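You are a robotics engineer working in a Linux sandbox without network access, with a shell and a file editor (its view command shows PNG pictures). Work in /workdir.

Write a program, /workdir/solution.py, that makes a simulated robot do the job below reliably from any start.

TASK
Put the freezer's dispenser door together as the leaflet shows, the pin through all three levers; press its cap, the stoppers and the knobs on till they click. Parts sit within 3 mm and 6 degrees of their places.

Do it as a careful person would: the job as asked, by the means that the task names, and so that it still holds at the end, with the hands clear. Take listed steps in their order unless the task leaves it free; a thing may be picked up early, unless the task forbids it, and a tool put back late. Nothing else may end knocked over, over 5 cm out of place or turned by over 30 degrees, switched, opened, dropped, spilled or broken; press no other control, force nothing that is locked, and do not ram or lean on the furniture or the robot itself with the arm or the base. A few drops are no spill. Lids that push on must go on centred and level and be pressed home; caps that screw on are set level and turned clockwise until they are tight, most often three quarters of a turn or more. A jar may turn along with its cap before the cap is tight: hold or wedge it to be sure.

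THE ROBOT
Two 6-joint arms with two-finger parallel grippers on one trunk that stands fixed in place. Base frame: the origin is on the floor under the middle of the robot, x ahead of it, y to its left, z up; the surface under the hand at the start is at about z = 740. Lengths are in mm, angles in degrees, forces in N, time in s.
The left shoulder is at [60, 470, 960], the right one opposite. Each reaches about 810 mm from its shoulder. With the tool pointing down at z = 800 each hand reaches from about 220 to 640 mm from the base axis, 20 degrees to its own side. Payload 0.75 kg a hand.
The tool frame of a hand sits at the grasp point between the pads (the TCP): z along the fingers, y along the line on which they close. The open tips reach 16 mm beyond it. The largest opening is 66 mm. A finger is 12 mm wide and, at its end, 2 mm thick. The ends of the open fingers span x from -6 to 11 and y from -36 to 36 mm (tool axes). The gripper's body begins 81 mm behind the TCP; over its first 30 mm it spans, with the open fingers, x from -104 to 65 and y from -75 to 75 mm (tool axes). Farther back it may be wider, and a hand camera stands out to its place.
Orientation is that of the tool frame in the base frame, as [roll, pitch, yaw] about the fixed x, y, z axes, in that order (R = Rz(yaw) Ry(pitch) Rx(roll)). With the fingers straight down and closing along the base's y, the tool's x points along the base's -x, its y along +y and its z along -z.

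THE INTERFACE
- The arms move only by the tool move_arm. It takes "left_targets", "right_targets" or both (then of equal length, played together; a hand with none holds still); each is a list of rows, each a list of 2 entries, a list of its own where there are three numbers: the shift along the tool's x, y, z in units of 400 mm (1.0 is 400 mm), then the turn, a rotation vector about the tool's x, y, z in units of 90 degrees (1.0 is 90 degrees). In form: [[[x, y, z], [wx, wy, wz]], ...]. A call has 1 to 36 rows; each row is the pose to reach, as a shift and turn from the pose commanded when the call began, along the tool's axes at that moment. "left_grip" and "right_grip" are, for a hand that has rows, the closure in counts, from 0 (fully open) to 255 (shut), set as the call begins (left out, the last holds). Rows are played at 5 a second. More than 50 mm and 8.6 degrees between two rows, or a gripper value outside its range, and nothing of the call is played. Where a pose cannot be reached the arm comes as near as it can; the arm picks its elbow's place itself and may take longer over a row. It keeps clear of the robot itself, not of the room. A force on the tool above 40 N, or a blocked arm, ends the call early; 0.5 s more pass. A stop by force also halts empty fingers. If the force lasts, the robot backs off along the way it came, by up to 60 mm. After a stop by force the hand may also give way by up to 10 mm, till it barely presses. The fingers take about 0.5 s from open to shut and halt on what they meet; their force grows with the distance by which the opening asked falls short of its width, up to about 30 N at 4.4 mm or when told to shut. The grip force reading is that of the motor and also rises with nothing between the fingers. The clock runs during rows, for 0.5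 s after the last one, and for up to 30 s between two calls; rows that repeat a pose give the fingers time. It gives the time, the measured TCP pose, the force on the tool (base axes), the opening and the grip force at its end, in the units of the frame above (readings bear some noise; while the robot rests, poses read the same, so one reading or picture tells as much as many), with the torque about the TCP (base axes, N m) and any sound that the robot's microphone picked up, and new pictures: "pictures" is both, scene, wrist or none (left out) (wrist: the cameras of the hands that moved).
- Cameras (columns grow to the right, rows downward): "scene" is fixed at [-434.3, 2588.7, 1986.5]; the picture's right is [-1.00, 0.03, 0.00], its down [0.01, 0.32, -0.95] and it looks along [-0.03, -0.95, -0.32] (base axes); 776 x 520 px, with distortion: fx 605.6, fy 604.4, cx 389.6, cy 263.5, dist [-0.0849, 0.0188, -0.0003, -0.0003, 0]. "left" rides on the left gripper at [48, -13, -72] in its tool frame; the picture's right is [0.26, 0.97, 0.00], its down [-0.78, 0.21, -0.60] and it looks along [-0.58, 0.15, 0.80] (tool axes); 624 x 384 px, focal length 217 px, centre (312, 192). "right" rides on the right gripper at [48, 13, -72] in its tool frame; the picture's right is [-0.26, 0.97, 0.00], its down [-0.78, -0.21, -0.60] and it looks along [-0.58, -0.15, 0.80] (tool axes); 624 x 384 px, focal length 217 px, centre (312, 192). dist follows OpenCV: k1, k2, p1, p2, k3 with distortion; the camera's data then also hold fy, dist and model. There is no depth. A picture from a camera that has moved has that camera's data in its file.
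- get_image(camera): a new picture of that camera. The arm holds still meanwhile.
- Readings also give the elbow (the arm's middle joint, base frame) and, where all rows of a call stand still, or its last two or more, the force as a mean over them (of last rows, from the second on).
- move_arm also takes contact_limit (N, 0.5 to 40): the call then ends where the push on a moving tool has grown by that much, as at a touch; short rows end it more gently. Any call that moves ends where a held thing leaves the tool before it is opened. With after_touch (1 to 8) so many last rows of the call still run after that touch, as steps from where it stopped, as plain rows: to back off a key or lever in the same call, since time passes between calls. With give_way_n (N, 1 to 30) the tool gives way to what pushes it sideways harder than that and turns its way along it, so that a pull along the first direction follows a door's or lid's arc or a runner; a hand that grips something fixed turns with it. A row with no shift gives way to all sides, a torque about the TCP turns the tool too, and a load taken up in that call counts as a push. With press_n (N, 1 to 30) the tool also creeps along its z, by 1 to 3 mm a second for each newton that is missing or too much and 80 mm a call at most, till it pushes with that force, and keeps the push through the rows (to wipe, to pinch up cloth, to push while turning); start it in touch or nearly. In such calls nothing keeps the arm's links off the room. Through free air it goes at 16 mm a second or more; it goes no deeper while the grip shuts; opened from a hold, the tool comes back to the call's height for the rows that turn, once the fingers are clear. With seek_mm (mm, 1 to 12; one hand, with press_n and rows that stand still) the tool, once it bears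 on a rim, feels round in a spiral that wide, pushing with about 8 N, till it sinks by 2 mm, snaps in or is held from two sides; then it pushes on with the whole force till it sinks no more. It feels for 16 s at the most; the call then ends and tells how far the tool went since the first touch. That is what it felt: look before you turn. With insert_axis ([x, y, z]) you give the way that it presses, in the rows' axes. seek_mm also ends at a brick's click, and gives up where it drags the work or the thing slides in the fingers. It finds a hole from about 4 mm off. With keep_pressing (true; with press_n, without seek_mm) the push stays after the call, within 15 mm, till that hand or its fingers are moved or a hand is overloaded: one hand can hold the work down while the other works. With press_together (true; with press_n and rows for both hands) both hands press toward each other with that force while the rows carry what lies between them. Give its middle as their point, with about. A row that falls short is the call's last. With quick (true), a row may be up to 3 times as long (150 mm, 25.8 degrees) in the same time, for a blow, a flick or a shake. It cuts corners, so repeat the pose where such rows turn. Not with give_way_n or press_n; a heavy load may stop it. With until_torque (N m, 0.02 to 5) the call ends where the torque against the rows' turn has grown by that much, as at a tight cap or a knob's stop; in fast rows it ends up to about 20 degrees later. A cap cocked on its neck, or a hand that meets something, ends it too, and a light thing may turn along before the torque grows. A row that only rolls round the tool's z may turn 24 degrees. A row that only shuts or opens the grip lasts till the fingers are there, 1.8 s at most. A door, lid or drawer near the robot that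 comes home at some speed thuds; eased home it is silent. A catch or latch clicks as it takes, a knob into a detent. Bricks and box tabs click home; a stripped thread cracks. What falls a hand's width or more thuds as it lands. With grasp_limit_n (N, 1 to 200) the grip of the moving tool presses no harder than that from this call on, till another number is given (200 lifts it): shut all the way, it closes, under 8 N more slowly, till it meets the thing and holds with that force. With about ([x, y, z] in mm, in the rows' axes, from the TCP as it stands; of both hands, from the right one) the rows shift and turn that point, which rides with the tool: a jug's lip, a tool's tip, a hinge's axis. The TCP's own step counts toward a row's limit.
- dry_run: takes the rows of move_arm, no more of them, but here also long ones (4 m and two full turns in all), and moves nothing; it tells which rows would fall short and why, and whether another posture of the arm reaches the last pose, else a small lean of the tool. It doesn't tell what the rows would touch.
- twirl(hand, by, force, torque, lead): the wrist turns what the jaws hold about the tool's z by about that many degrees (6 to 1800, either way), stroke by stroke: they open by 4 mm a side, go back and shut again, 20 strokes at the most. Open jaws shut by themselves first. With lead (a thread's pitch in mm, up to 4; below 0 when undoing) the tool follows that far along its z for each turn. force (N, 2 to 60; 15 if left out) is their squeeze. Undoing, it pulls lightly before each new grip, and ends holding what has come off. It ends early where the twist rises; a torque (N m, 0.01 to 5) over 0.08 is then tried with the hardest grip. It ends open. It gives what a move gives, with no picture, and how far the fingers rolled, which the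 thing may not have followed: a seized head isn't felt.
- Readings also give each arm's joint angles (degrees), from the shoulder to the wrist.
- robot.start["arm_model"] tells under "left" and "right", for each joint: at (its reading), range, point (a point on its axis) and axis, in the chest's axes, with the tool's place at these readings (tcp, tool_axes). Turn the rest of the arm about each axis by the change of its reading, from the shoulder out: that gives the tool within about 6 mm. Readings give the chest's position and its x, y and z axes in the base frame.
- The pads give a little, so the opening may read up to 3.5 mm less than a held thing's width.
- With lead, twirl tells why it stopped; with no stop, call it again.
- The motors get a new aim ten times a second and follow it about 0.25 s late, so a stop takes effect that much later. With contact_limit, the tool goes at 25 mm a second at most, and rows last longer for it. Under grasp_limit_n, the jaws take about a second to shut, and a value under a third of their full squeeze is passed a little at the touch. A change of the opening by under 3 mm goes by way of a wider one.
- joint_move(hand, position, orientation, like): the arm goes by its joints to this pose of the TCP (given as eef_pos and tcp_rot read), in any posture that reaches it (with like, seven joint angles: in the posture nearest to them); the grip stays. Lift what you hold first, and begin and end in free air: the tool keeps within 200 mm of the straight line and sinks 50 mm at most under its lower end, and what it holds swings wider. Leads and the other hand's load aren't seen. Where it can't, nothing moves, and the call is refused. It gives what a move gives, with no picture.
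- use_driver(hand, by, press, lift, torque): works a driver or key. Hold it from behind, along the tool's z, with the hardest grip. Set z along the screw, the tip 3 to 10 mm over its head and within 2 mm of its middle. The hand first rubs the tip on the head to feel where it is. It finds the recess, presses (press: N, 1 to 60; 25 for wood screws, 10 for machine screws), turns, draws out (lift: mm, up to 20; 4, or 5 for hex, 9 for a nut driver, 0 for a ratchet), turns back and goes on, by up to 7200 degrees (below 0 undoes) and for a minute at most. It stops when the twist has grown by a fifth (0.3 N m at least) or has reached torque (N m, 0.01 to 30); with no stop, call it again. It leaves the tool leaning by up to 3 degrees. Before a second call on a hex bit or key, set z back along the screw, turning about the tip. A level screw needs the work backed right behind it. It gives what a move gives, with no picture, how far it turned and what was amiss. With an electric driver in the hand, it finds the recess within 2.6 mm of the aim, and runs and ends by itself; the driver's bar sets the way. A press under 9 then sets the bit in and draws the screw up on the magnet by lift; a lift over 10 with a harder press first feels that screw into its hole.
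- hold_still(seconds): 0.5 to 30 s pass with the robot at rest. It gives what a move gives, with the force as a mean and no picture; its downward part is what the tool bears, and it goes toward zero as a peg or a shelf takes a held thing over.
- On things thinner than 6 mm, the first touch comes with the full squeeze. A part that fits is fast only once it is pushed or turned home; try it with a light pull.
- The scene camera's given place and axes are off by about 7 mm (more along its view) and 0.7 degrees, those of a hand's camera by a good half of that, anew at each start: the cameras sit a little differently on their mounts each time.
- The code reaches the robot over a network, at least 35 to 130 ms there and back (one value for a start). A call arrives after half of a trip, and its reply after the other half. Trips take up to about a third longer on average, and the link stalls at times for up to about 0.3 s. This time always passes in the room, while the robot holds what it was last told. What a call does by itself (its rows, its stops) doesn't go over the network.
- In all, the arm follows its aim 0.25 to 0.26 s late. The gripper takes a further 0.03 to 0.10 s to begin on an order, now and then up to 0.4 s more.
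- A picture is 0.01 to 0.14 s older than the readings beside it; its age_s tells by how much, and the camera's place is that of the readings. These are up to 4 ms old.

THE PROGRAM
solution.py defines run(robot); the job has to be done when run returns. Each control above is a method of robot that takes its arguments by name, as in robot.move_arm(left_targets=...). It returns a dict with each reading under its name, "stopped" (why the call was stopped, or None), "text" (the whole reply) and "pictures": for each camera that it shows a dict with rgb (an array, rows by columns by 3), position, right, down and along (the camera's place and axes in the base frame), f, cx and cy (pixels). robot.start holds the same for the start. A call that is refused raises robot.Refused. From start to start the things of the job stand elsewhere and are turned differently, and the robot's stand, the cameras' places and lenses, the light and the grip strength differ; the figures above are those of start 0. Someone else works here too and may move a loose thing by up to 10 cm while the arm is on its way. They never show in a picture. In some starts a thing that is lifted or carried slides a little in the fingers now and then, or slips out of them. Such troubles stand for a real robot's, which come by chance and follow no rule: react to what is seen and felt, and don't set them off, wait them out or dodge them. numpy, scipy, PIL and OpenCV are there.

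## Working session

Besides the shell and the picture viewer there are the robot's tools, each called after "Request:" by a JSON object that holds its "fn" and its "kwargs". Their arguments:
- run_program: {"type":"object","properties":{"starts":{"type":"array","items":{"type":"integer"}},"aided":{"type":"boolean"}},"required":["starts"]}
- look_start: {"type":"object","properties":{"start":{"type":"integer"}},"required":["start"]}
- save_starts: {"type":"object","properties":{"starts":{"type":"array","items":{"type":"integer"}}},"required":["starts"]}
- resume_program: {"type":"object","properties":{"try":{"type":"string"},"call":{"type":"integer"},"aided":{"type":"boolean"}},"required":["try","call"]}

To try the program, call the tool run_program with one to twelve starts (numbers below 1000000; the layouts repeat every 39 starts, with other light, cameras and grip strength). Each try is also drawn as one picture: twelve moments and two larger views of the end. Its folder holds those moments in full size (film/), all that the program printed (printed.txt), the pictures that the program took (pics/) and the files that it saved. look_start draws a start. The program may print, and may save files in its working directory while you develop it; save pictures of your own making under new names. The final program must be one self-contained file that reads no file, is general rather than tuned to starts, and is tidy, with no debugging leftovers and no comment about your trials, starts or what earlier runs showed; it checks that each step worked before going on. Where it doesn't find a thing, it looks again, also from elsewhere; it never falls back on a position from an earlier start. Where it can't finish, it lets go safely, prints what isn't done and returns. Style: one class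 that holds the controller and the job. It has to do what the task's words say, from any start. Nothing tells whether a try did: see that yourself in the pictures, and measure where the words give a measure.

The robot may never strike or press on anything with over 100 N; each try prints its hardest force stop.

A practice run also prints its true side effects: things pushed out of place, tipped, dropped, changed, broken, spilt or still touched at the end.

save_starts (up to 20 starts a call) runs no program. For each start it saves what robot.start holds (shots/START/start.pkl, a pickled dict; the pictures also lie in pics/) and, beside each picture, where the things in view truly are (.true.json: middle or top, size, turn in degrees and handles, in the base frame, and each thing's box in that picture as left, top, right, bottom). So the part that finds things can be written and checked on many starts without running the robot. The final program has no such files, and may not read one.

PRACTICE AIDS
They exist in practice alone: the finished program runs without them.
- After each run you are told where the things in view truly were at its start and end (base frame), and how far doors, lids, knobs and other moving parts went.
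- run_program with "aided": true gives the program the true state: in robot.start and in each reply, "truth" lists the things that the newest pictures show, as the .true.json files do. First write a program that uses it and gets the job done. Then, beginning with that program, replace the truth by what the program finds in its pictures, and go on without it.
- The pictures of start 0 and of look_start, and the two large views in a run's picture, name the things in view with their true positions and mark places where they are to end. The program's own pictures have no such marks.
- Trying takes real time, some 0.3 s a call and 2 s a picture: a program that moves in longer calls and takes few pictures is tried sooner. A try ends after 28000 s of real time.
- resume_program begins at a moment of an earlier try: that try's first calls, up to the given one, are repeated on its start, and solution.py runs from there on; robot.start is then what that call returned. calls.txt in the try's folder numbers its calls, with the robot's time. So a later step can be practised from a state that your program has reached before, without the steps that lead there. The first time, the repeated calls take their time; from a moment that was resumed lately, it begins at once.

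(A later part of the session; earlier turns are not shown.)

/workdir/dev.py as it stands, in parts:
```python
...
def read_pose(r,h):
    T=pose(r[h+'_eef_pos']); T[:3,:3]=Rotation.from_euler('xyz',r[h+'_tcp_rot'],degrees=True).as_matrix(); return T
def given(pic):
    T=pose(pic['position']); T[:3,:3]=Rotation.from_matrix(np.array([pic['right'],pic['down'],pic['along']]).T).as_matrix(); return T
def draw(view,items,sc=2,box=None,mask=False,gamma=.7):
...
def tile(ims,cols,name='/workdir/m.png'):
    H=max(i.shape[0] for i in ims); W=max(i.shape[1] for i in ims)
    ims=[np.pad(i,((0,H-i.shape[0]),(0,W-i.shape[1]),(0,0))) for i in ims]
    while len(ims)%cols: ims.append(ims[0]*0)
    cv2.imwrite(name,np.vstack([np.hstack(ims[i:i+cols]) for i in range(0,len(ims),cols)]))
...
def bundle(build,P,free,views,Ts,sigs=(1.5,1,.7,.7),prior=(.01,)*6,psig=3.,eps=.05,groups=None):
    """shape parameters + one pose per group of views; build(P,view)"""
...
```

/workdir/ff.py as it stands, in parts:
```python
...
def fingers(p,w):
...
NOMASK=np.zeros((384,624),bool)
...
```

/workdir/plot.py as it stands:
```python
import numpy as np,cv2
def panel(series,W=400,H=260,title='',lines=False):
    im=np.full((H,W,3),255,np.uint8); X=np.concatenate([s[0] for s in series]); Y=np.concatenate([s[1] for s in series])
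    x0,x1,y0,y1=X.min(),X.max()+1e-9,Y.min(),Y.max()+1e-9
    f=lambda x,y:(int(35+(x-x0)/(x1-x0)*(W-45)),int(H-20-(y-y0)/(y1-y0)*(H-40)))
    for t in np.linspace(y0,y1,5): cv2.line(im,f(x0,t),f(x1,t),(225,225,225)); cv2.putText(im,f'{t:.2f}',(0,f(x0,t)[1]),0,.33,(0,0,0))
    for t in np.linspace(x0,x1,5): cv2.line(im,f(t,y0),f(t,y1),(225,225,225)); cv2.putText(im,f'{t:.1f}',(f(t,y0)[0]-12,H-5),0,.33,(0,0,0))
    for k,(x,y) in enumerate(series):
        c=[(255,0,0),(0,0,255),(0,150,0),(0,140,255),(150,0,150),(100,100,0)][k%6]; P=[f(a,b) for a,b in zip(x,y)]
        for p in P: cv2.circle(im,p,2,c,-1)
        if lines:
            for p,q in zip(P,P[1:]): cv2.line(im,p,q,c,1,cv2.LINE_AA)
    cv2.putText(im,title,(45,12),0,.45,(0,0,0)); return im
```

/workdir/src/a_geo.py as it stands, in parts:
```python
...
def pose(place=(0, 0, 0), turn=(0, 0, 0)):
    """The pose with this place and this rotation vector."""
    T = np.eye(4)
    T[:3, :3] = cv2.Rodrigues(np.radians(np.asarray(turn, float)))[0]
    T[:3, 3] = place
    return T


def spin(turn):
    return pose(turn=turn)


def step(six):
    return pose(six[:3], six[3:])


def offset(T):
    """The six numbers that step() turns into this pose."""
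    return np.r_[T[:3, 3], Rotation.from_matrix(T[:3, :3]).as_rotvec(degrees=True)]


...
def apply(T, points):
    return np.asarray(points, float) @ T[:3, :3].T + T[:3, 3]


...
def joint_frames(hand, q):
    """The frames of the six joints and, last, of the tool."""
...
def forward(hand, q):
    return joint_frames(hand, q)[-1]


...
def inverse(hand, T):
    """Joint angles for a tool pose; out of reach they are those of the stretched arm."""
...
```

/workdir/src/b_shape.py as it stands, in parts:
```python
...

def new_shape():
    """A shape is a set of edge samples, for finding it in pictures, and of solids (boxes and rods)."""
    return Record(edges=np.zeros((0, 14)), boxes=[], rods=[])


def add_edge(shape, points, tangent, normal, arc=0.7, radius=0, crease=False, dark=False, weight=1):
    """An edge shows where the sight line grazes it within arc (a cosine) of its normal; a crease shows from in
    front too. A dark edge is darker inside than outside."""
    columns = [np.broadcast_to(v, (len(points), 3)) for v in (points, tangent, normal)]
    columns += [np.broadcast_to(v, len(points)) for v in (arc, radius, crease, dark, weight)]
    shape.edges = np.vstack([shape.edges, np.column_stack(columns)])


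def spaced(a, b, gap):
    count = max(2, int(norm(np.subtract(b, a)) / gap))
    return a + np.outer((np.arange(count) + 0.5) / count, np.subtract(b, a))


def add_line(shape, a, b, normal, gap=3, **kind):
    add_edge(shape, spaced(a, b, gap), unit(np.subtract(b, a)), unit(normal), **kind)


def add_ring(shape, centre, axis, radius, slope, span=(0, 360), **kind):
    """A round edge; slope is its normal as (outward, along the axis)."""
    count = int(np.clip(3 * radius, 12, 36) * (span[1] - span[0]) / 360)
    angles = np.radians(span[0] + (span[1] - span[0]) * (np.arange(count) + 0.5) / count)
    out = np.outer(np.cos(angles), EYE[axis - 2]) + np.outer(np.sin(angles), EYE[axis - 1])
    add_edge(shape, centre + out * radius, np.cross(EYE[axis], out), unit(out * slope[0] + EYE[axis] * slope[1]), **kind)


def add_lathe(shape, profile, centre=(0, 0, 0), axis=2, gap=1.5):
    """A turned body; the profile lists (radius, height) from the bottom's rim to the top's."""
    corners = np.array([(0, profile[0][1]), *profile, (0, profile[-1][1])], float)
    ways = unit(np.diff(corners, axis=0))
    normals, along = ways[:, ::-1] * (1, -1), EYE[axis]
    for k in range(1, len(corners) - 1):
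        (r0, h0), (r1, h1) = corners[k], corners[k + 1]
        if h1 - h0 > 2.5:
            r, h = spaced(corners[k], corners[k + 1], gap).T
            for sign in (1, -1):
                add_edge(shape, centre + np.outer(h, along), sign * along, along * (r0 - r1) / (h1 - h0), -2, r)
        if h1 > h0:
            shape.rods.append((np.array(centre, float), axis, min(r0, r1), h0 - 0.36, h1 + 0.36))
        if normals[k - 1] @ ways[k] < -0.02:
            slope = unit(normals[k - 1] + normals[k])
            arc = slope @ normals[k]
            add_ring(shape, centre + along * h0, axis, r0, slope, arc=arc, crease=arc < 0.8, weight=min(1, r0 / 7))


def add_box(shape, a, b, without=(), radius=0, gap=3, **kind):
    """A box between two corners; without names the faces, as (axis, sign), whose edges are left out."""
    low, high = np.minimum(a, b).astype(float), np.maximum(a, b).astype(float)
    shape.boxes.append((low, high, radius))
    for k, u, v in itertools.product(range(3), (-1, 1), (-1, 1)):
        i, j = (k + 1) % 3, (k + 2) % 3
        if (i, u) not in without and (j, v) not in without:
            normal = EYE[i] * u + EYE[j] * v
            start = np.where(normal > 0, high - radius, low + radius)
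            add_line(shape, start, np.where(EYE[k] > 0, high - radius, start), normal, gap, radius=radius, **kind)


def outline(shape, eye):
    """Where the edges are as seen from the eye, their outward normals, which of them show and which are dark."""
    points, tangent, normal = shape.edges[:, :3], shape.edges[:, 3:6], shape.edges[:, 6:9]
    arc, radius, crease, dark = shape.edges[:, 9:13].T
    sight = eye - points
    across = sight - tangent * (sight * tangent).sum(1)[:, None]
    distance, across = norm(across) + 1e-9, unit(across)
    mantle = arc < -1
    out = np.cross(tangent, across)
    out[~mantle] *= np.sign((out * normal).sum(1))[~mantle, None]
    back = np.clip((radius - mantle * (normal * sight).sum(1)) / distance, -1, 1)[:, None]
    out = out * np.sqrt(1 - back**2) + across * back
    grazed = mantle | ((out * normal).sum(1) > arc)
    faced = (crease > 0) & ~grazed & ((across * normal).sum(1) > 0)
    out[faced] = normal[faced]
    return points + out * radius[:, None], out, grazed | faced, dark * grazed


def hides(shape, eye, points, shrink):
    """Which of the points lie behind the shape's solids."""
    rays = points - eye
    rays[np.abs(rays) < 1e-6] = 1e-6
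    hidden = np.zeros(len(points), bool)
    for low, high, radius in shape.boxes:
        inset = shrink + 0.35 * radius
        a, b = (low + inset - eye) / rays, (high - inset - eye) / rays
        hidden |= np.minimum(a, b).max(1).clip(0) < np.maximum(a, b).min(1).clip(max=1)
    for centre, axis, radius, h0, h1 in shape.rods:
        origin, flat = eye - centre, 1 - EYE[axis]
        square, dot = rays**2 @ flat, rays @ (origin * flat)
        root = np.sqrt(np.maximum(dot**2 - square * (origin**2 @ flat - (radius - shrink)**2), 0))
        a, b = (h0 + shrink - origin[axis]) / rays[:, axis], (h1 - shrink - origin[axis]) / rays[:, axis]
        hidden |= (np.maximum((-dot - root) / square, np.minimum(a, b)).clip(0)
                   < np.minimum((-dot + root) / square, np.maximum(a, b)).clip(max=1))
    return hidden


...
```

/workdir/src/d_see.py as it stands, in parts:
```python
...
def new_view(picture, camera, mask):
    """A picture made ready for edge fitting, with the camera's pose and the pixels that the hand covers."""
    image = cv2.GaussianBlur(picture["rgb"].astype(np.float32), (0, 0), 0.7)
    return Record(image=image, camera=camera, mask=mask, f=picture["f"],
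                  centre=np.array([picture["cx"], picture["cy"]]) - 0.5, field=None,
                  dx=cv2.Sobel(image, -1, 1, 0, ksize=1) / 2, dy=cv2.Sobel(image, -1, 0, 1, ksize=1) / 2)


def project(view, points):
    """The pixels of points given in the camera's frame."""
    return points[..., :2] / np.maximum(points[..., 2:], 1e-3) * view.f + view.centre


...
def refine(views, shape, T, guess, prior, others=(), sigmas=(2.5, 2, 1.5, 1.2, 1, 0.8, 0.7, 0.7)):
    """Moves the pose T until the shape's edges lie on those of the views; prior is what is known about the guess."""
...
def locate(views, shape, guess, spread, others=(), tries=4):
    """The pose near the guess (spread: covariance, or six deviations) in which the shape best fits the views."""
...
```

View /workdir/m.png

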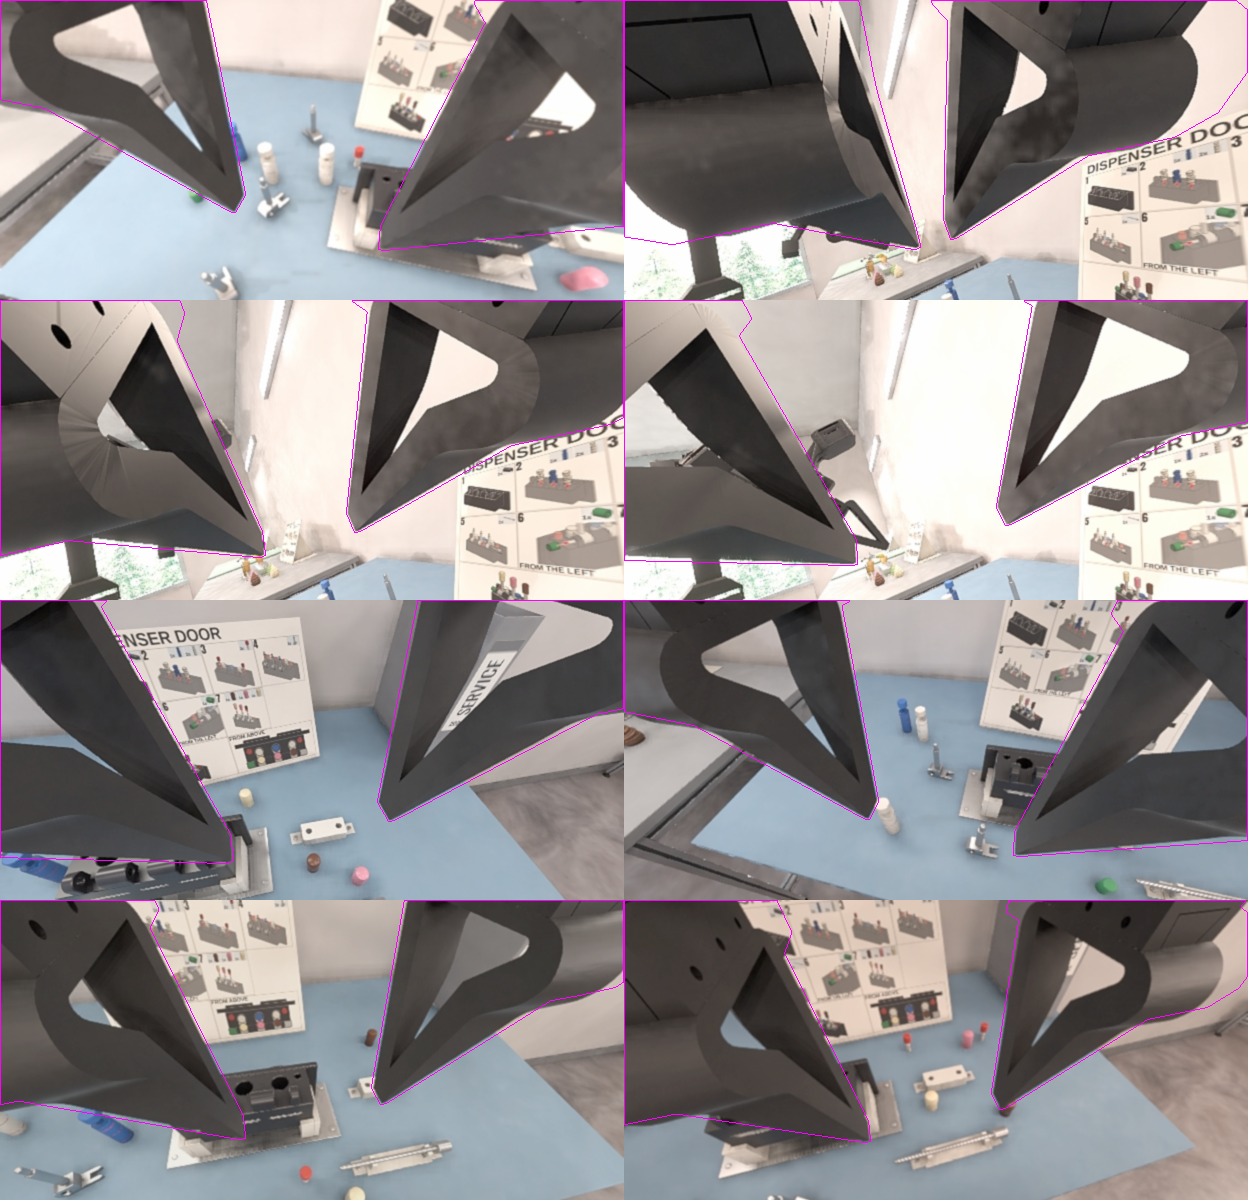

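```bash
cd /workdir && cat > df.py <<'E'
from ff import *
FP=pickle.load(open('fp.pkl','rb'))
a=np.radians(np.arange(0,360,30))
HULLS=[[(-1.8,0,16),(8.4,0,16),(-1.8,2,16),(8.4,2,16),(-28,7,-56),(-28,22,-56),(20.6,3,-43),(20.6,28.5,-43),(0,4,-64),(0,28,-64)],
  [(18+11*np.cos(t),y,-53+11*np.sin(t)) for t in a for y in (3,29)]]
def fmask(v,w,M,grow=3):
    m=np.zeros((384,624),np.uint8)
    for k in (-1,1):
        for V in HULLS:
            Xc=apply(inv(M),(np.array(V)+[0,w/2,0])*[1,k,1]); Xc[:,2]=np.maximum(Xc[:,2],2)
            cv2.fillConvexPoly(m,cv2.convexHull(project(v,Xc).round().astype(np.int32)),1)
    return cv2.dilate(m,np.ones((2*grow+1,2*grow+1),np.uint8))>0
DP=dict(xF=-46,xB=25,yb=100,zb=-70,px1=36,py=122,pz0=-98,pz1=0,by=55,br=13.4,bz=-1,sx=8,sy=84,sr=5.4,sz=-1,hx=-34,hz=12,er=12,e1=11.5,e2=43.5,e3=66.5,e4=78.5,hr=5.8,
 wx0=-55,wx1=22.6,wy0=101.5,wy1=110.4,wz=-48,fy=78.7,fx=-47,qF=-64,qB=61,qy=150,qz=-101,cF=-48,cB=49.5,cy=139,cr=3.7,rb=1.5,rp=3,ef=1,bc=14.5,sc=6.8,bx=0,zt=0)
def door(p,key=0):
    g=Record(**p); s=new_shape()
    add_box(s,(g.xF,-g.yb,g.zb),(g.xB+1,g.yb,0),[(0,1),(2,1)],g.rb,3.03,dark=True)
    add_box(s,(g.xB,-g.py,g.pz0),(g.px1,g.py,g.pz1),[],g.rp,3.03,dark=True)
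    add_box(s,(g.qF,-g.qy,-106),(g.qB,g.qy,g.qz),gap=4.1,weight=.5)
    for x,y,r,z,c in ((0,-g.by,g.br,g.bz,g.bc),(0,0,g.br,g.bz,g.bc),(0,g.by,g.br,g.bz,g.bc),(g.sx,g.sy,g.sr,g.sz,g.sc),(g.sx,-g.sy,g.sr,g.sz,g.sc)):
        add_ring(s,np.array((x,y,z)),2,r,(-1,.4),arc=.9,crease=True); s.edges[-int(np.clip(3*r,12,36)):,6:9]*=1
    for k in (-1,1):
        add_line(s,(g.xF+2,k*(g.yb-g.rb),-g.rb),(g.xB,k*(g.yb-g.rb),-g.rb),(0,k,1),radius=g.rb,dark=True)
        add_line(s,(g.xF+g.rb,k*98,-g.rb),(g.xF+g.rb,k*80,-g.rb),(-1,0,1),radius=g.rb,dark=True)
        for a,b in ((g.e1,g.e2),(g.e3,g.e4)):
            lo,hi=sorted((k*a,k*b)); c=np.array((g.hx,0,g.hz))
            s.rods.append((c,1,g.er-.5,lo,hi)); s.boxes.append((np.array((g.hx-g.er,lo,-6)),np.array((g.hx+g.er,hi,g.hz)),1))
            for sg in (1,-1): add_edge(s,spaced(c+Y*(lo+1),c+Y*(hi-1),2.3),Y*sg,0*Y,-2,g.er)
            for y,u in ((lo,-1),(hi,1)):
                add_ring(s,c+Y*(y-u*g.ef),1,g.er-g.ef+1e-3,(1,u),(-90,90),radius=g.ef,crease=True)
                add_ring(s,c+Y*y,1,g.hr,(-1,u),crease=True,weight=.5)
                for q in (-1,1): add_line(s,(g.hx+q*(g.er-g.ef),y-u*g.ef,1),(g.hx+q*(g.er-g.ef),y-u*g.ef,g.hz),(q,u,0),2.5,radius=g.ef,crease=True)
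        add_box(s,(g.wx0,k*g.wy0,g.qz),(g.wx1,k*g.wy1,g.wz),[(2,-1)],gap=3.03,crease=True)
        add_box(s,(g.wx0,k*g.fy,g.qz),(g.fx,k*g.wy0,g.wz),[(2,-1),(1,k)],gap=3.03,crease=True)
    return s
def mount(L,h):
    R=[r for r in L if r.get('tag')=='cal' and r['hand']==h]
    pic=dict(R[0]['pictures'][h]); M=inv(read_pose(R[0],h))@given(pic); pic['rgb']=np.mean([r['pictures'][h]['rgb'] for r in R[:8]],0)
    f=locate([new_view(pic,M,NOMASK)],fingers(FP,66),np.eye(4),[3.5,3.5,3.5,.4,.4,.4]); return inv(f.pose)@M,f
if __name__=='__main__':
    D=door(DP); print(len(D.edges)); out={}
    for s,dc in ((0,None),(6,None)):
        A=pickle.load(open('allp.pkl','rb'))[s]; c=[t for t in A if t['name']=='dispenser door'][0]['centre']; W=pose((c[0]+1,c[1],846))
        L=pickle.load(open(f'runs/007_start{s}/log.pkl','rb'))
        for h in HANDS:
            M,f=mount(L,h); print(s,h,offset(f.pose),f.score); off=np.zeros(6); data=[]
            for i,r in enumerate(L):
                if r.get('tag') in('cal','loop') and r['hand']==h and r.get('pictures'):
                    q=inverse(h,read_pose(r,h)); cam=forward(h,q+off)@M; v=new_view(r['pictures'][h],cam,None); v.mask=fmask(v,66,M)
                    n=len(data); Jc=np.array([offset(inv(W)@cam@inv(forward(h,q+off+e*.01)@M)@W)/.01 for e in np.eye(6)]).T
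                    cov=Jc@np.diag(np.square([1,1,1,2,2,3] if n<3 else [.4]*6))@Jc.T+np.diag([4,4,4,.1,.1,.1])
                    f=locate([v],D,W,cov,tries=6 if n<3 else 2)
                    data.append(Record(i=i,q=q,cam=W@inv(f.pose)@cam,H=f.information,score=f.score,tag=r['tag'],qc=inverse(h,pose(r['cmd'][0])@np.block([[r['cmd'][1],np.zeros((3,1))],[np.zeros(3),1]]))))
                    off=least_squares(lambda x:np.r_[np.concatenate([offset(inv(W)@forward(h,d.q+x)@M@inv(d.cam)@W)*[1,1,1,3,3,3] for d in data]),x/2],off,loss='soft_l1').x
            print(off,np.array([d.score for d in data])); out[s,h]=(M,W,data)
    pickle.dump(out,open('cal.pkl','wb'))
E
time python3 df.py
```

```text
Traceback (most recent call last):
  File "/workdir/df.py", line 41, in <module>
    D=door(DP); print(len(D.edges)); out={}
  File "/workdir/df.py", line 30, in door
    add_ring(s,c+Y*(y-u*g.ef),1,g.er-g.ef+1e-3,(1,u),(-90,90),radius=g.ef,crease=True)
    ~~~~~~~~^^^^^^^^^^^^^^^^^^^^^^^^^^^^^^^^^^^^^^^^^^^^^^^^^^^^^^^^^^^^^^^^^^^^^^^^^^
TypeError: add_ring() got multiple values for argument 'radius'

real	0m0.431s
user	0m0.580s
sys	0m0.035s
```

```bash
cd /workdir && python3 - <<'E'
import re
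s=open('src/b_shape.py').read()
s=s.replace("arc=0.7, radius=0, crease","arc=0.7, fillet=0, crease").replace("(arc, radius, crease, dark, weight)","(arc, fillet, crease, dark, weight)")
s=s.replace("without=(), radius=0, gap=3","without=(), fillet=0, gap=3").replace("shape.boxes.append((low, high, radius))","shape.boxes.append((low, high, fillet))")
s=s.replace("start = np.where(normal > 0, high - radius, low + radius)","start = np.where(normal > 0, high - fillet, low + fillet)").replace("np.where(EYE[k] > 0, high - radius, start), normal, gap, radius=radius,","np.where(EYE[k] > 0, high - fillet, start), normal, gap, fillet=fillet,")
s=s.replace("for low, high, radius in shape.boxes:\n        inset = shrink + 0.35 * radius","for low, high, fillet in shape.boxes:\n        inset = shrink + 0.35 * fillet")
open('src/b_shape.py','w').write(s)
s=open('df.py').read().replace('radius=','fillet='); open('df.py','w').write(s)
E
time python3 df.py
```

```text
1951
0 left [-0.84  1.06 -3.71 -0.02 -0.11  0.28] 0.7379299270252175
[-0.06 -0.47  0.62  0.23 -0.08  1.91] [0.59 0.5  0.52 0.55 0.55 0.51 0.54 0.53 0.51 0.54 0.54 0.51 0.52 0.48 0.56 0.54 0.54 0.56 0.57 0.59 0.5  0.55]
0 right [ 3.89  2.63 -1.52  0.05  0.18 -0.11] 0.7426538453725624
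[-0.29 -0.83  0.84  1.51 -0.92  4.51] [0.53 0.55 0.57 0.58 0.52 0.54 0.56 0.56 0.53 0.55 0.52 0.55 0.6  0.58 0.56 0.57 0.62 0.57 0.62 0.64 0.6  0.54 0.62 0.61 0.57 0.56 0.61 0.59 0.58 0.61 0.59 0.59]
6 left [-1.23  2.21  5.09  0.18  0.22  0.16] 0.7417530741507818
[ 0.22 -0.94  1.11 -1.44 -1.25 -4.05] [0.58 0.52 0.55 0.59 0.59 0.54 0.59 0.59 0.51 0.59 0.58 0.52 0.55 0.52 0.59 0.61 0.62 0.6  0.59 0.61 0.55 0.61]
6 right [ 0.14 -2.19  0.14  0.33  0.07  0.  ] 0.7330681858627811
[-0.16  0.03 -0.13 -0.22  1.02  1.71] [0.55 0.57 0.58 0.56 0.57 0.57 0.57 0.58 0.58 0.57 0.53 0.54 0.59 0.57 0.55 0.56 0.61 0.6  0.61 0.65 0.63 0.56 0.6  0.61 0.57 0.58 0.58 0.61 0.56 0.58 0.55 0.58]
real	0m54.576s
user	1m7.504s
sys	0m0.849s
```

```bash
cd /workdir && cat > t.py <<'E'
from df import *
out=pickle.load(open('cal.pkl','rb')); views=[];Ts=[];ds=[]
for (s,h),(M,W,data) in out.items():
    L=pickle.load(open(f'runs/007_start{s}/log.pkl','rb'))
    for d in data:
        v=new_view(L[d.i]['pictures'][h],d.cam,None); v.mask=fmask(v,66,M); v.rgb=L[d.i]['pictures'][h]['rgb']; views.append(v); Ts.append(W); ds.append((d,W))
    del L
free=[k for k in DP if k not in ('py','rb','rp','bx','zt','ef','bc','sc','cF','cB','cy','cr','xB','bz','pz1')]
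P,Ts,st=bundle(door,DP,free,views,Ts,sigs=(1.5,1,.7,.7))
print({k:round(float(v),1) for k,v in P.items()},st.mean(0))
D=door(P)
for (d,W),v,T in zip(ds,views,Ts):
    f=refine([v],D,T,T,np.eye(6)*.001,sigmas=(.7,.7)); d.cam=W@inv(f.pose)@v.camera; d.H=f.information
pickle.dump(out,open('cal2.pkl','wb')); pickle.dump(P,open('dp.pkl','wb'))
tile([draw(views[j],[(D,Ts[j])],3,(200,130,470,384)) for j in (32,41,53,60)],2)
E
time python3 t.py
```

```text
{'xF': -46.0, 'xB': 25.0, 'yb': 100.3, 'zb': -69.7, 'px1': 34.8, 'py': 122.0, 'pz0': -98.6, 'pz1': 0.0, 'by': 55.0, 'br': 13.4, 'bz': -1.0, 'sx': 8.0, 'sy': 84.0, 'sr': 5.4, 'sz': -1.0, 'hx': -34.8, 'hz': 12.2, 'er': 11.4, 'e1': 11.4, 'e2': 43.8, 'e3': 66.8, 'e4': 78.6, 'hr': 5.7, 'wx0': -55.3, 'wx1': 21.4, 'wy0': 101.4, 'wy1': 110.2, 'wz': -47.7, 'fy': 78.3, 'fx': -47.7, 'qF': -64.6, 'qB': 59.5, 'qy': 150.0, 'qz': -101.0, 'cF': -48.0, 'cB': 49.5, 'cy': 139.0, 'cr': 3.7, 'rb': 1.5, 'rp': 3.0, 'ef': 1.0, 'bc': 14.5, 'sc': 6.8, 'bx': 0.0, 'zt': 0.0} [683.84   0.59   0.4 ]
real	0m28.596s
user	0m50.933s
sys	0m1.127s
```

View /workdir/m.png

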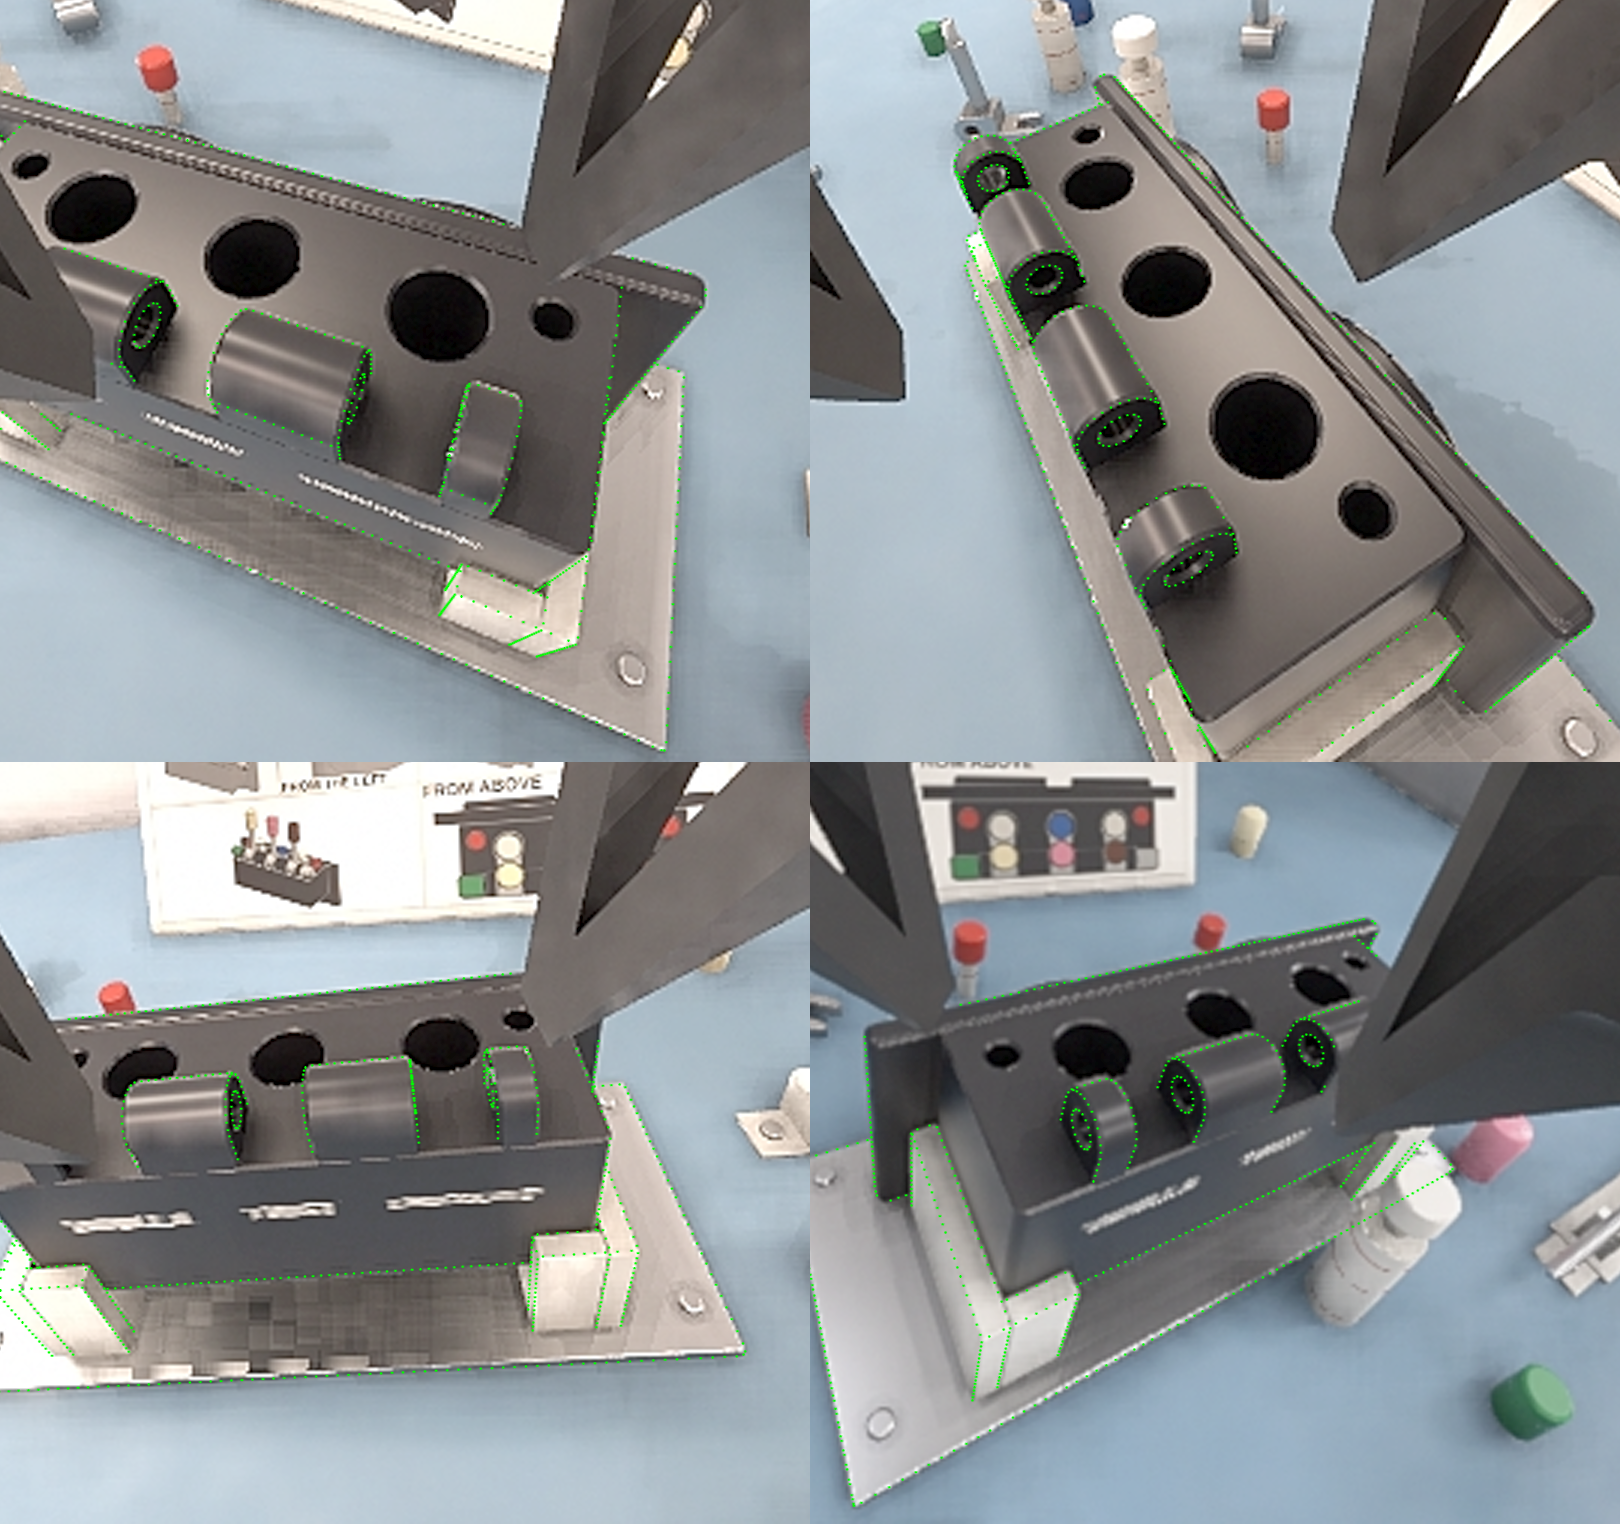

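```bash
cd /workdir && python3 - <<'E'
s=open('src/b_shape.py').read()
s=s.replace('''    """An edge shows where the sight line grazes it within arc (a cosine) of its normal; a crease shows from in
    front too. A dark edge is darker inside than outside."""''','''    """An edge shows where the sight line grazes it within arc (a cosine) of its normal; a crease shows from in
    front too. A dark edge is darker inside than outside. An arc of MANTLE marks points on a turned body's axis,
    one of RIM a hole's rim."""''')
s=s.replace("def new_shape():","MANTLE, RIM = -2, 2\n\n\ndef new_shape():").replace("(h1 - h0), -2, r)","(h1 - h0), MANTLE, r)")
s=s.replace('''    mantle = arc < -1
    out = np.cross(tangent, across)
    out[~mantle] *= np.sign((out * normal).sum(1))[~mantle, None]
''','''    mantle, plain = arc == MANTLE, np.abs(arc) <= 1
    out = np.cross(tangent, across)
    out[plain] *= np.sign((out * normal).sum(1))[plain, None]
''').replace('''    out[faced] = normal[faced]
    return points + out * radius[:, None], out, grazed | faced, dark * grazed''','''    out[faced & plain] = normal[faced & plain]
    return points + out * radius[:, None], out, grazed | faced, dark * (grazed | ~plain)''')
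open('src/b_shape.py','w').write(s)
s=open('df.py').read()
s=s.replace("add_ring(s,np.array((x,y,z)),2,r,(-1,.4),arc=.9,crease=True); s.edges[-int(np.clip(3*r,12,36)):,6:9]*=1","add_ring(s,np.array((x,y,z)),2,r,(-1,1),arc=RIM,crease=True,dark=True,weight=2); add_ring(s,np.array((x,y,0)),2,r-z,(-.38,.92),arc=.924,dark=-1,weight=2)")
s=s.replace("add_box(s,(g.xF,-g.yb,g.zb),(g.xB+1,g.yb,0)","add_box(s,(g.xF,-g.yb,g.zb),(g.xB+1,g.yb,-1.2)").replace("br=13.4,bz=-1,","br=13.4,bz=-1.3,").replace("sz=-1,","sz=-1.3,")
open('df.py','w').write(s)
s=open('t.py').read().replace("'bz','pz1'","'pz1'").replace("sigs=(1.5,1,.7,.7)","sigs=(1.5,1,1,.7,.7)")
open('t.py','w').write(s)
E
time python3 t.py
```

```text
{'xF': -46.0, 'xB': 25.0, 'yb': 100.5, 'zb': -68.7, 'px1': 35.2, 'py': 122.0, 'pz0': -98.3, 'pz1': 0.0, 'by': 55.5, 'br': 13.4, 'bz': -1.2, 'sx': 7.8, 'sy': 84.6, 'sr': 5.3, 'sz': -1.3, 'hx': -34.1, 'hz': 11.9, 'er': 11.4, 'e1': 11.4, 'e2': 44.0, 'e3': 67.1, 'e4': 78.8, 'hr': 5.7, 'wx0': -54.9, 'wx1': 21.7, 'wy0': 101.6, 'wy1': 110.4, 'wz': -47.8, 'fy': 78.5, 'fx': -47.3, 'qF': -64.4, 'qB': 59.5, 'qy': 150.0, 'qz': -100.7, 'cF': -48.0, 'cB': 49.5, 'cy': 139.0, 'cr': 3.7, 'rb': 1.5, 'rp': 3.0, 'ef': 1.0, 'bc': 14.5, 'sc': 6.8, 'bx': 0.0, 'zt': 0.0} [798.5    0.62   0.41]
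real	0m33.349s
user	1m0.857s
sys	0m1.309s
```

View /workdir/m.png

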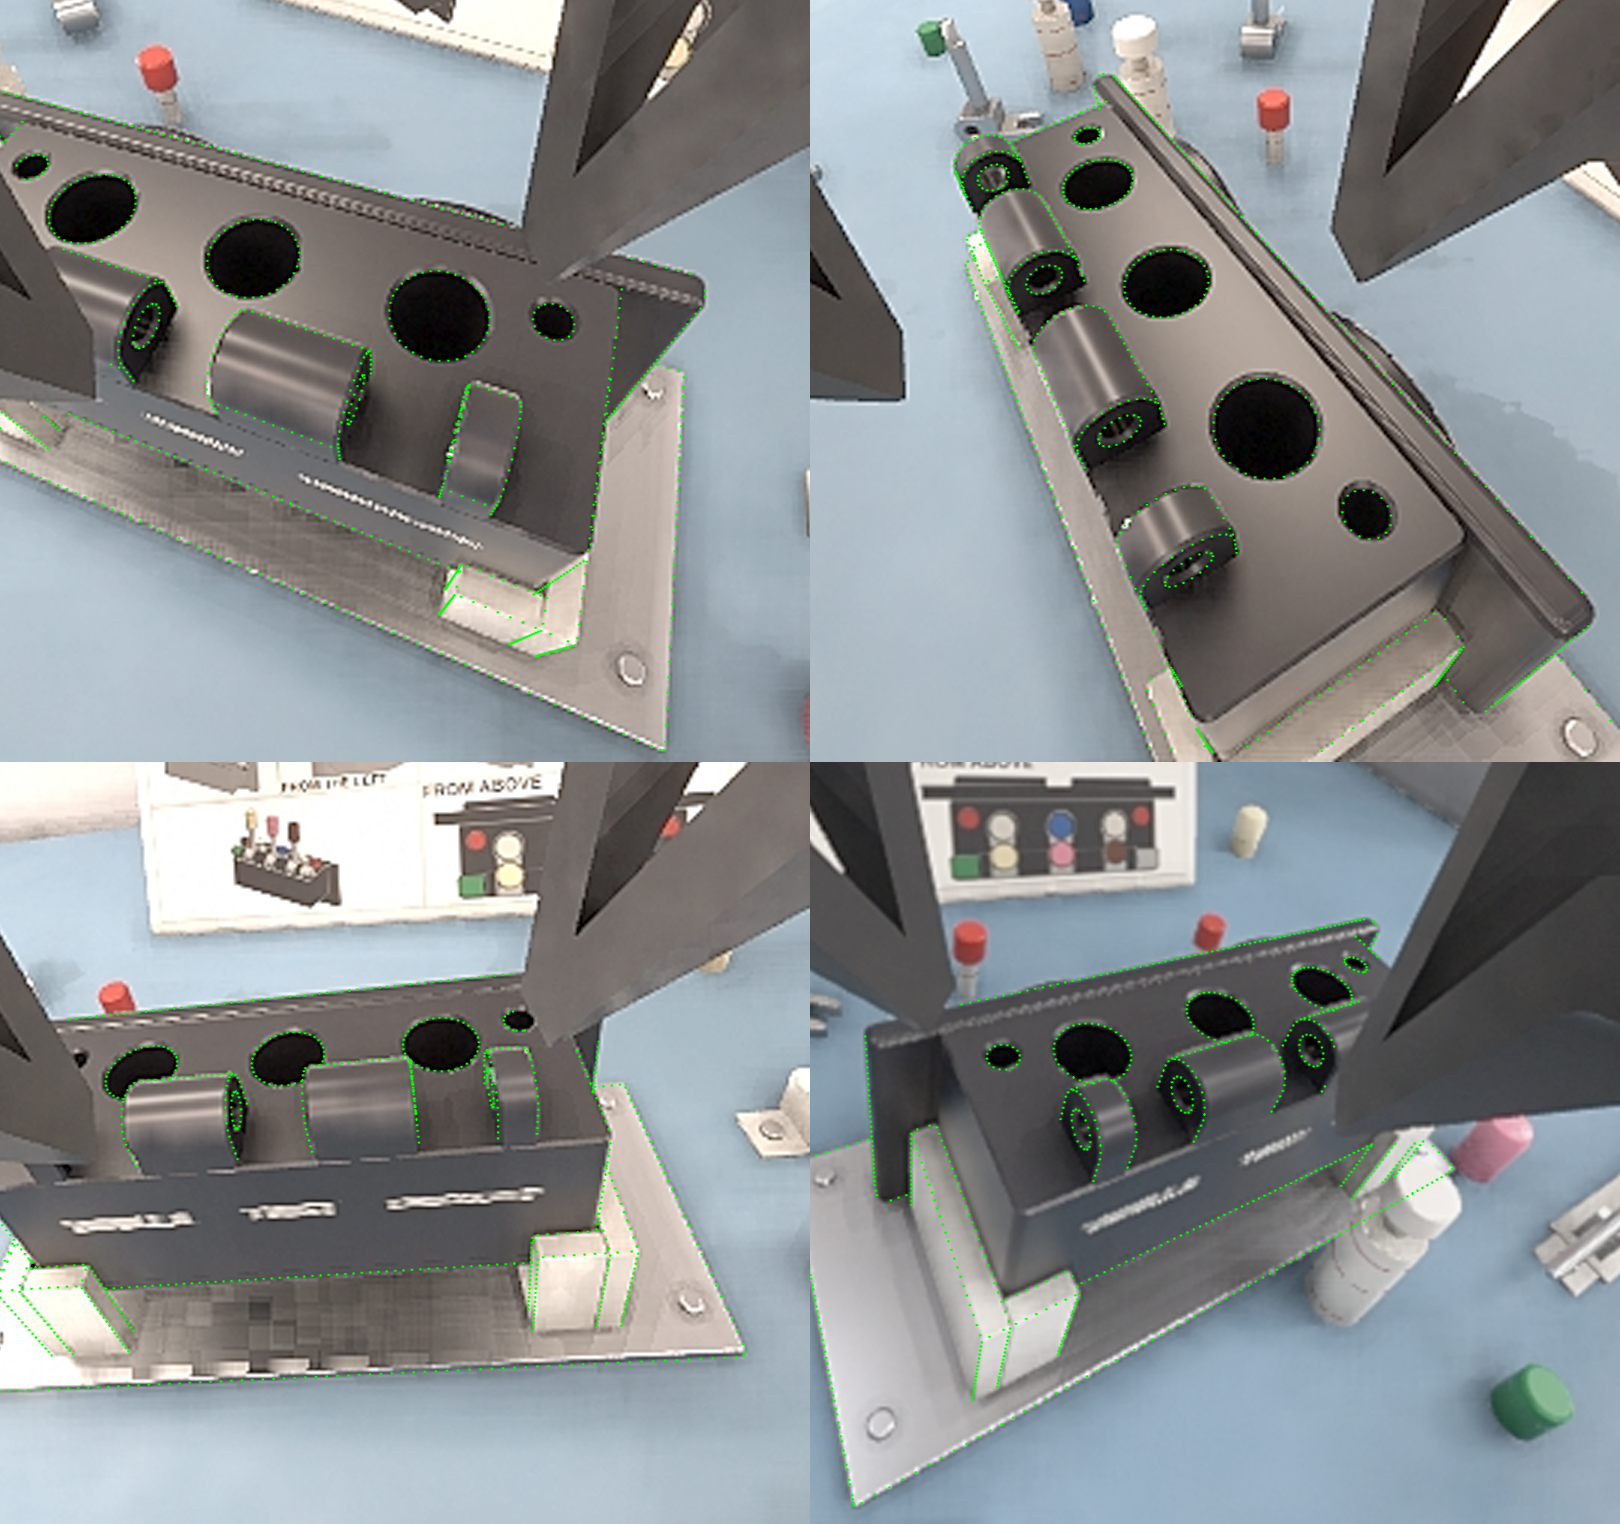

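```bash
cd /workdir && sed -i "s/if k not in ('py',/if k not in ('by','sy','e2','e3','yb',/" t.py && python3 t.py && cat > kin1.py <<'E'
from dev import *
out=pickle.load(open('cal2.pkl','rb'))
def grav(h,q):
    F=joint_frames(h,q); pts=[(apply(F[1],(30,0,180)),.9,2),(apply(F[2],(0,0,150)),.8,3),(apply(F[6],(0,0,-130)),1.0,6)]
    tau=np.zeros(6)
    for p,m,n in pts:
        for j,k in list(enumerate((2,1,1,2,1,2)))[:n]: tau[j]+=np.cross(p-F[j][:3,3],(0,0,-9.8*m))@F[j][:3,k]/1000
    return tau
for (s,h),(M,W,data) in out.items():
  for mode in ('off','grav','grav+lash'):
    def model(x,d):
        q=d.q+x[:6]
        if 'grav' in mode: q=q+x[15:21]*d.tau
        if 'lash' in mode: q=q+x[21:27]*np.tanh((d.q-d.qc-[0,1.2,.7,0,0,0])/.2)
        return forward(h,q)@step(np.r_[x[27:30],0,0,0])@M@spin(x[6:9])
    for d in data: d.tau=grav(h,d.q); d.C=np.linalg.cholesky(np.linalg.inv(np.linalg.inv(d.H)*4+np.diag([.3**2]*3+[.08**2]*3))).T
    def err(x,d): return offset(inv(W)@d.cam@inv(model(x,d))@W@step(np.r_[x[9:12],0,0,x[12]]))
    def res(x): return np.r_[np.concatenate([d.C@err(x,d) for d in data]),x[:6]/3,x[6:9]/.3,x[9:12]/[.5,.5,.2],x[12]/.3,x[13:15],x[15:21]/1,x[21:27]/.5,x[27:30]/1]
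    r=least_squares(res,np.zeros(30)); x=r.x; E=np.array([err(x,d) for d in data])
    print(s,h,mode,'rms',E.std(0),'cost %.0f'%r.cost,'off',x[:6],'mount',x[6:9],x[27:30],'door',x[9:13]); 
    if 'grav' in mode: print('      g',x[15:21],'lash',x[21:27])
print(np.sqrt(np.diag(np.linalg.inv(data[12].H))),np.array([d.tau for d in data]).std(0))
E
python3 kin1.py
```

```text
{'xF': -46.0, 'xB': 25.0, 'yb': 100.0, 'zb': -67.9, 'px1': 35.1, 'py': 121.5, 'pz0': -98.3, 'pz1': 0.0, 'by': 55.0, 'br': 13.3, 'bz': -1.0, 'sx': 7.8, 'sy': 84.0, 'sr': 5.3, 'sz': -0.8, 'hx': -33.9, 'hz': 12.3, 'er': 11.4, 'e1': 11.4, 'e2': 43.5, 'e3': 66.5, 'e4': 78.2, 'hr': 5.7, 'wx0': -54.7, 'wx1': 21.6, 'wy0': 101.0, 'wy1': 109.8, 'wz': -47.4, 'fy': 78.0, 'fx': -47.1, 'qF': -64.3, 'qB': 59.3, 'qy': 149.6, 'qz': -100.7, 'cF': -48.0, 'cB': 49.5, 'cy': 139.0, 'cr': 3.7, 'rb': 1.5, 'rp': 3.0, 'ef': 1.0, 'bc': 14.5, 'sc': 6.8, 'bx': 0.0, 'zt': 0.0} [797.26   0.62   0.41]
0 left off rms [0.59 0.18 0.32 0.09 0.4  0.07] cost 29 off [ 0.06  0.11 -0.12 -0.03  0.34  1.96] mount [ 0.11 -0.02 -0.  ] [ 0.23  0.07 -0.74] door [-0.14  0.14 -0.01  0.05]
0 left grav rms [0.58 0.18 0.35 0.09 0.4  0.07] cost 28 off [ 0.05  0.11 -0.79 -0.03  0.3   1.97] mount [ 0.12 -0.02 -0.01] [ 0.23  0.1  -0.87] door [-0.12  0.13 -0.01  0.03]
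      g [-0.   -0.    0.17 -0.11  0.03  0.  ] lash [-0.  0. -0.  0.  0. -0.]
0 left grav+lash rms [0.54 0.16 0.34 0.09 0.39 0.07] cost 26 off [ 0.04  0.1  -0.73 -0.02  0.32  1.91] mount [ 0.11 -0.01  0.  ] [ 0.17  0.08 -0.69] door [-0.1   0.08 -0.01  0.08]
      g [-0.    0.    0.15 -0.05  0.01 -0.  ] lash [-0.02 -0.   -0.   -0.02  0.01  0.01]
0 right off rms [0.4  0.3  0.44 0.11 0.29 0.1 ] cost 70 off [-0.15 -0.04 -0.33  1.21 -0.4   4.87] mount [0.14 0.27 0.37] [ 0.25 -1.2  -0.11] door [ 1.19  1.44 -0.02 -0.21]
0 right grav rms [0.4  0.33 0.45 0.12 0.3  0.09] cost 61 off [-0.19 -0.59  0.01  1.27 -0.52  4.82] mount [0.12 0.24 0.33] [ 0.17 -1.01 -0.11] door [ 0.5   0.66 -0.   -0.21]
      g [ 0.    0.03  0.03  0.31 -0.56 -0.  ] lash [-0. -0.  0.  0.  0.  0.]
0 right grav+lash rms [0.4  0.31 0.44 0.12 0.3  0.09] cost 59 off [-0.19 -0.61 -0.15  1.27 -0.5   4.83] mount [0.1  0.25 0.34] [ 0.19 -1.03 -0.08] door [ 0.48  0.64 -0.   -0.21]
      g [ 0.    0.04  0.06  0.29 -0.48 -0.  ] lash [ 0.01  0.01  0.01  0.03 -0.    0.04]
6 left off rms [0.44 0.19 0.44 0.09 0.26 0.07] cost 27 off [ 0.3   0.04 -0.28 -1.63 -0.5  -3.93] mount [-0.2   0.07 -0.01] [ 0.83 -0.14  0.09] door [ 1.18 -1.32 -0.01 -0.08]
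6 left grav rms [0.42 0.21 0.37 0.07 0.28 0.07] cost 18 off [ 0.25 -0.71  0.14 -1.58 -0.63 -4.06] mount [-0.2   0.06 -0.03] [ 0.9  -0.03  0.33] door [ 0.41 -0.47  0.01  0.01]
      g [ 0.    0.05  0.01  0.19 -0.46 -0.  ] lash [-0.  0.  0. -0.  0. -0.]
6 left grav+lash rms [0.4  0.19 0.38 0.07 0.28 0.07] cost 17 off [ 0.25 -0.7   0.22 -1.57 -0.65 -4.06] mount [-0.2   0.06 -0.04] [0.89 0.01 0.37] door [ 0.35 -0.41  0.02  0.01]
      g [ 0.    0.05 -0.    0.24 -0.38 -0.  ] lash [-0.    0.    0.01 -0.01 -0.02  0.02]
6 right off rms [0.27 0.18 0.27 0.07 0.3  0.06] cost 30 off [-0.15  0.09 -0.08 -0.28  1.06  2.03] mount [0.36 0.2  0.22] [-1.12 -0.78 -0.21] door [-0.85 -0.87  0.   -0.28]
6 right grav rms [0.27 0.18 0.25 0.08 0.29 0.07] cost 28 off [-0.13  0.39 -0.39 -0.32  1.15  2.05] mount [0.36 0.22 0.25] [-1.04 -0.88 -0.18] door [-0.54 -0.51 -0.01 -0.27]
      g [-0.   -0.02  0.02 -0.07  0.27  0.  ] lash [-0. -0.  0.  0. -0.  0.]
6 right grav+lash rms [0.28 0.17 0.25 0.08 0.29 0.07] cost 27 off [-0.12  0.36 -0.57 -0.32  1.17  2.08] mount [0.35 0.23 0.26] [-1.   -0.89 -0.09] door [-0.54 -0.51 -0.   -0.29]
      g [-0.   -0.01  0.05 -0.02  0.32 -0.  ] lash [ 0.01  0.01 -0.   -0.    0.    0.03]
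[0.19 0.11 0.2  0.1  0.16 0.09] [0.   0.75 0.05 0.08 0.07 0.  ]
```

```bash
cd /workdir
cat > t.py <<'E'
from dev import *
from plot import panel
L=pickle.load(open('runs/008_start0/log.pkl','rb')); h='right'; ims=[]
def cq(r): T=pose(r['cmd'][0]); T[:3,:3]=r['cmd'][1]; return inverse(h,T)
for tag in ('j6','j2','j4','j1','rad','z'):
    R=[r for r in L if r['tag']==tag]; Q=np.array([inverse(h,read_pose(r,h)) for r in R]); C=np.array([cq(r) for r in R]); n=np.arange(len(R))*1.
    ims.append(panel([(n,Q[:,j]-Q[0,j]) for j in range(6)]+[(n,(C-C[0])[:,np.abs(C-C[0]).max(0).argmax()])],520,330,tag+' q1 b,q2 r,q4 g,q5 o,q6 p,q7 t; cmd b',True))
tile(ims,3); print(L[20]['text'])
E
python3 t.py
```

```text
time: 19.0
left_eef_pos: [328.7, 329.6, 1004.1]
left_tcp_rot: [179.3, -1.2, -179.9]
left_ft_force: [1.6, -2.3, 0.3]
left_ft_torque: [0.01, 0.06, 0.02]
left_grip_width: 66.1
left_finger_force: 0.0
left_joint angles: [27.6, -8.6, 0.0, 110.5, -0.1, 79.5, 27.7]
left_elbow: [69.9, 462.9, 1265.4]
right_eef_pos: [435.0, -63.5, 918.5]
right_tcp_rot: [-179.9, 22.8, -135.2]
right_ft_force: [-1.8, -0.7, 0.6]
right_ft_torque: [0.02, -0.05, -0.02]
right_grip_width: 66.2
right_finger_force: 0.0
right_joint angles: [47.7, 27.6, 0.0, 81.0, -1.6, 48.7, 3.6]
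right_elbow: [189.8, -327.5, 1199.2]
right joints allow a turn about the tool's z of: [170.0, -180.0]
chest position: [0.0, -0.1, 959.9]
chest axes: [[1.0, 0.0, 0.0], [0.0, 1.0, 0.0], [0.0, 0.0, 1.0]]
```

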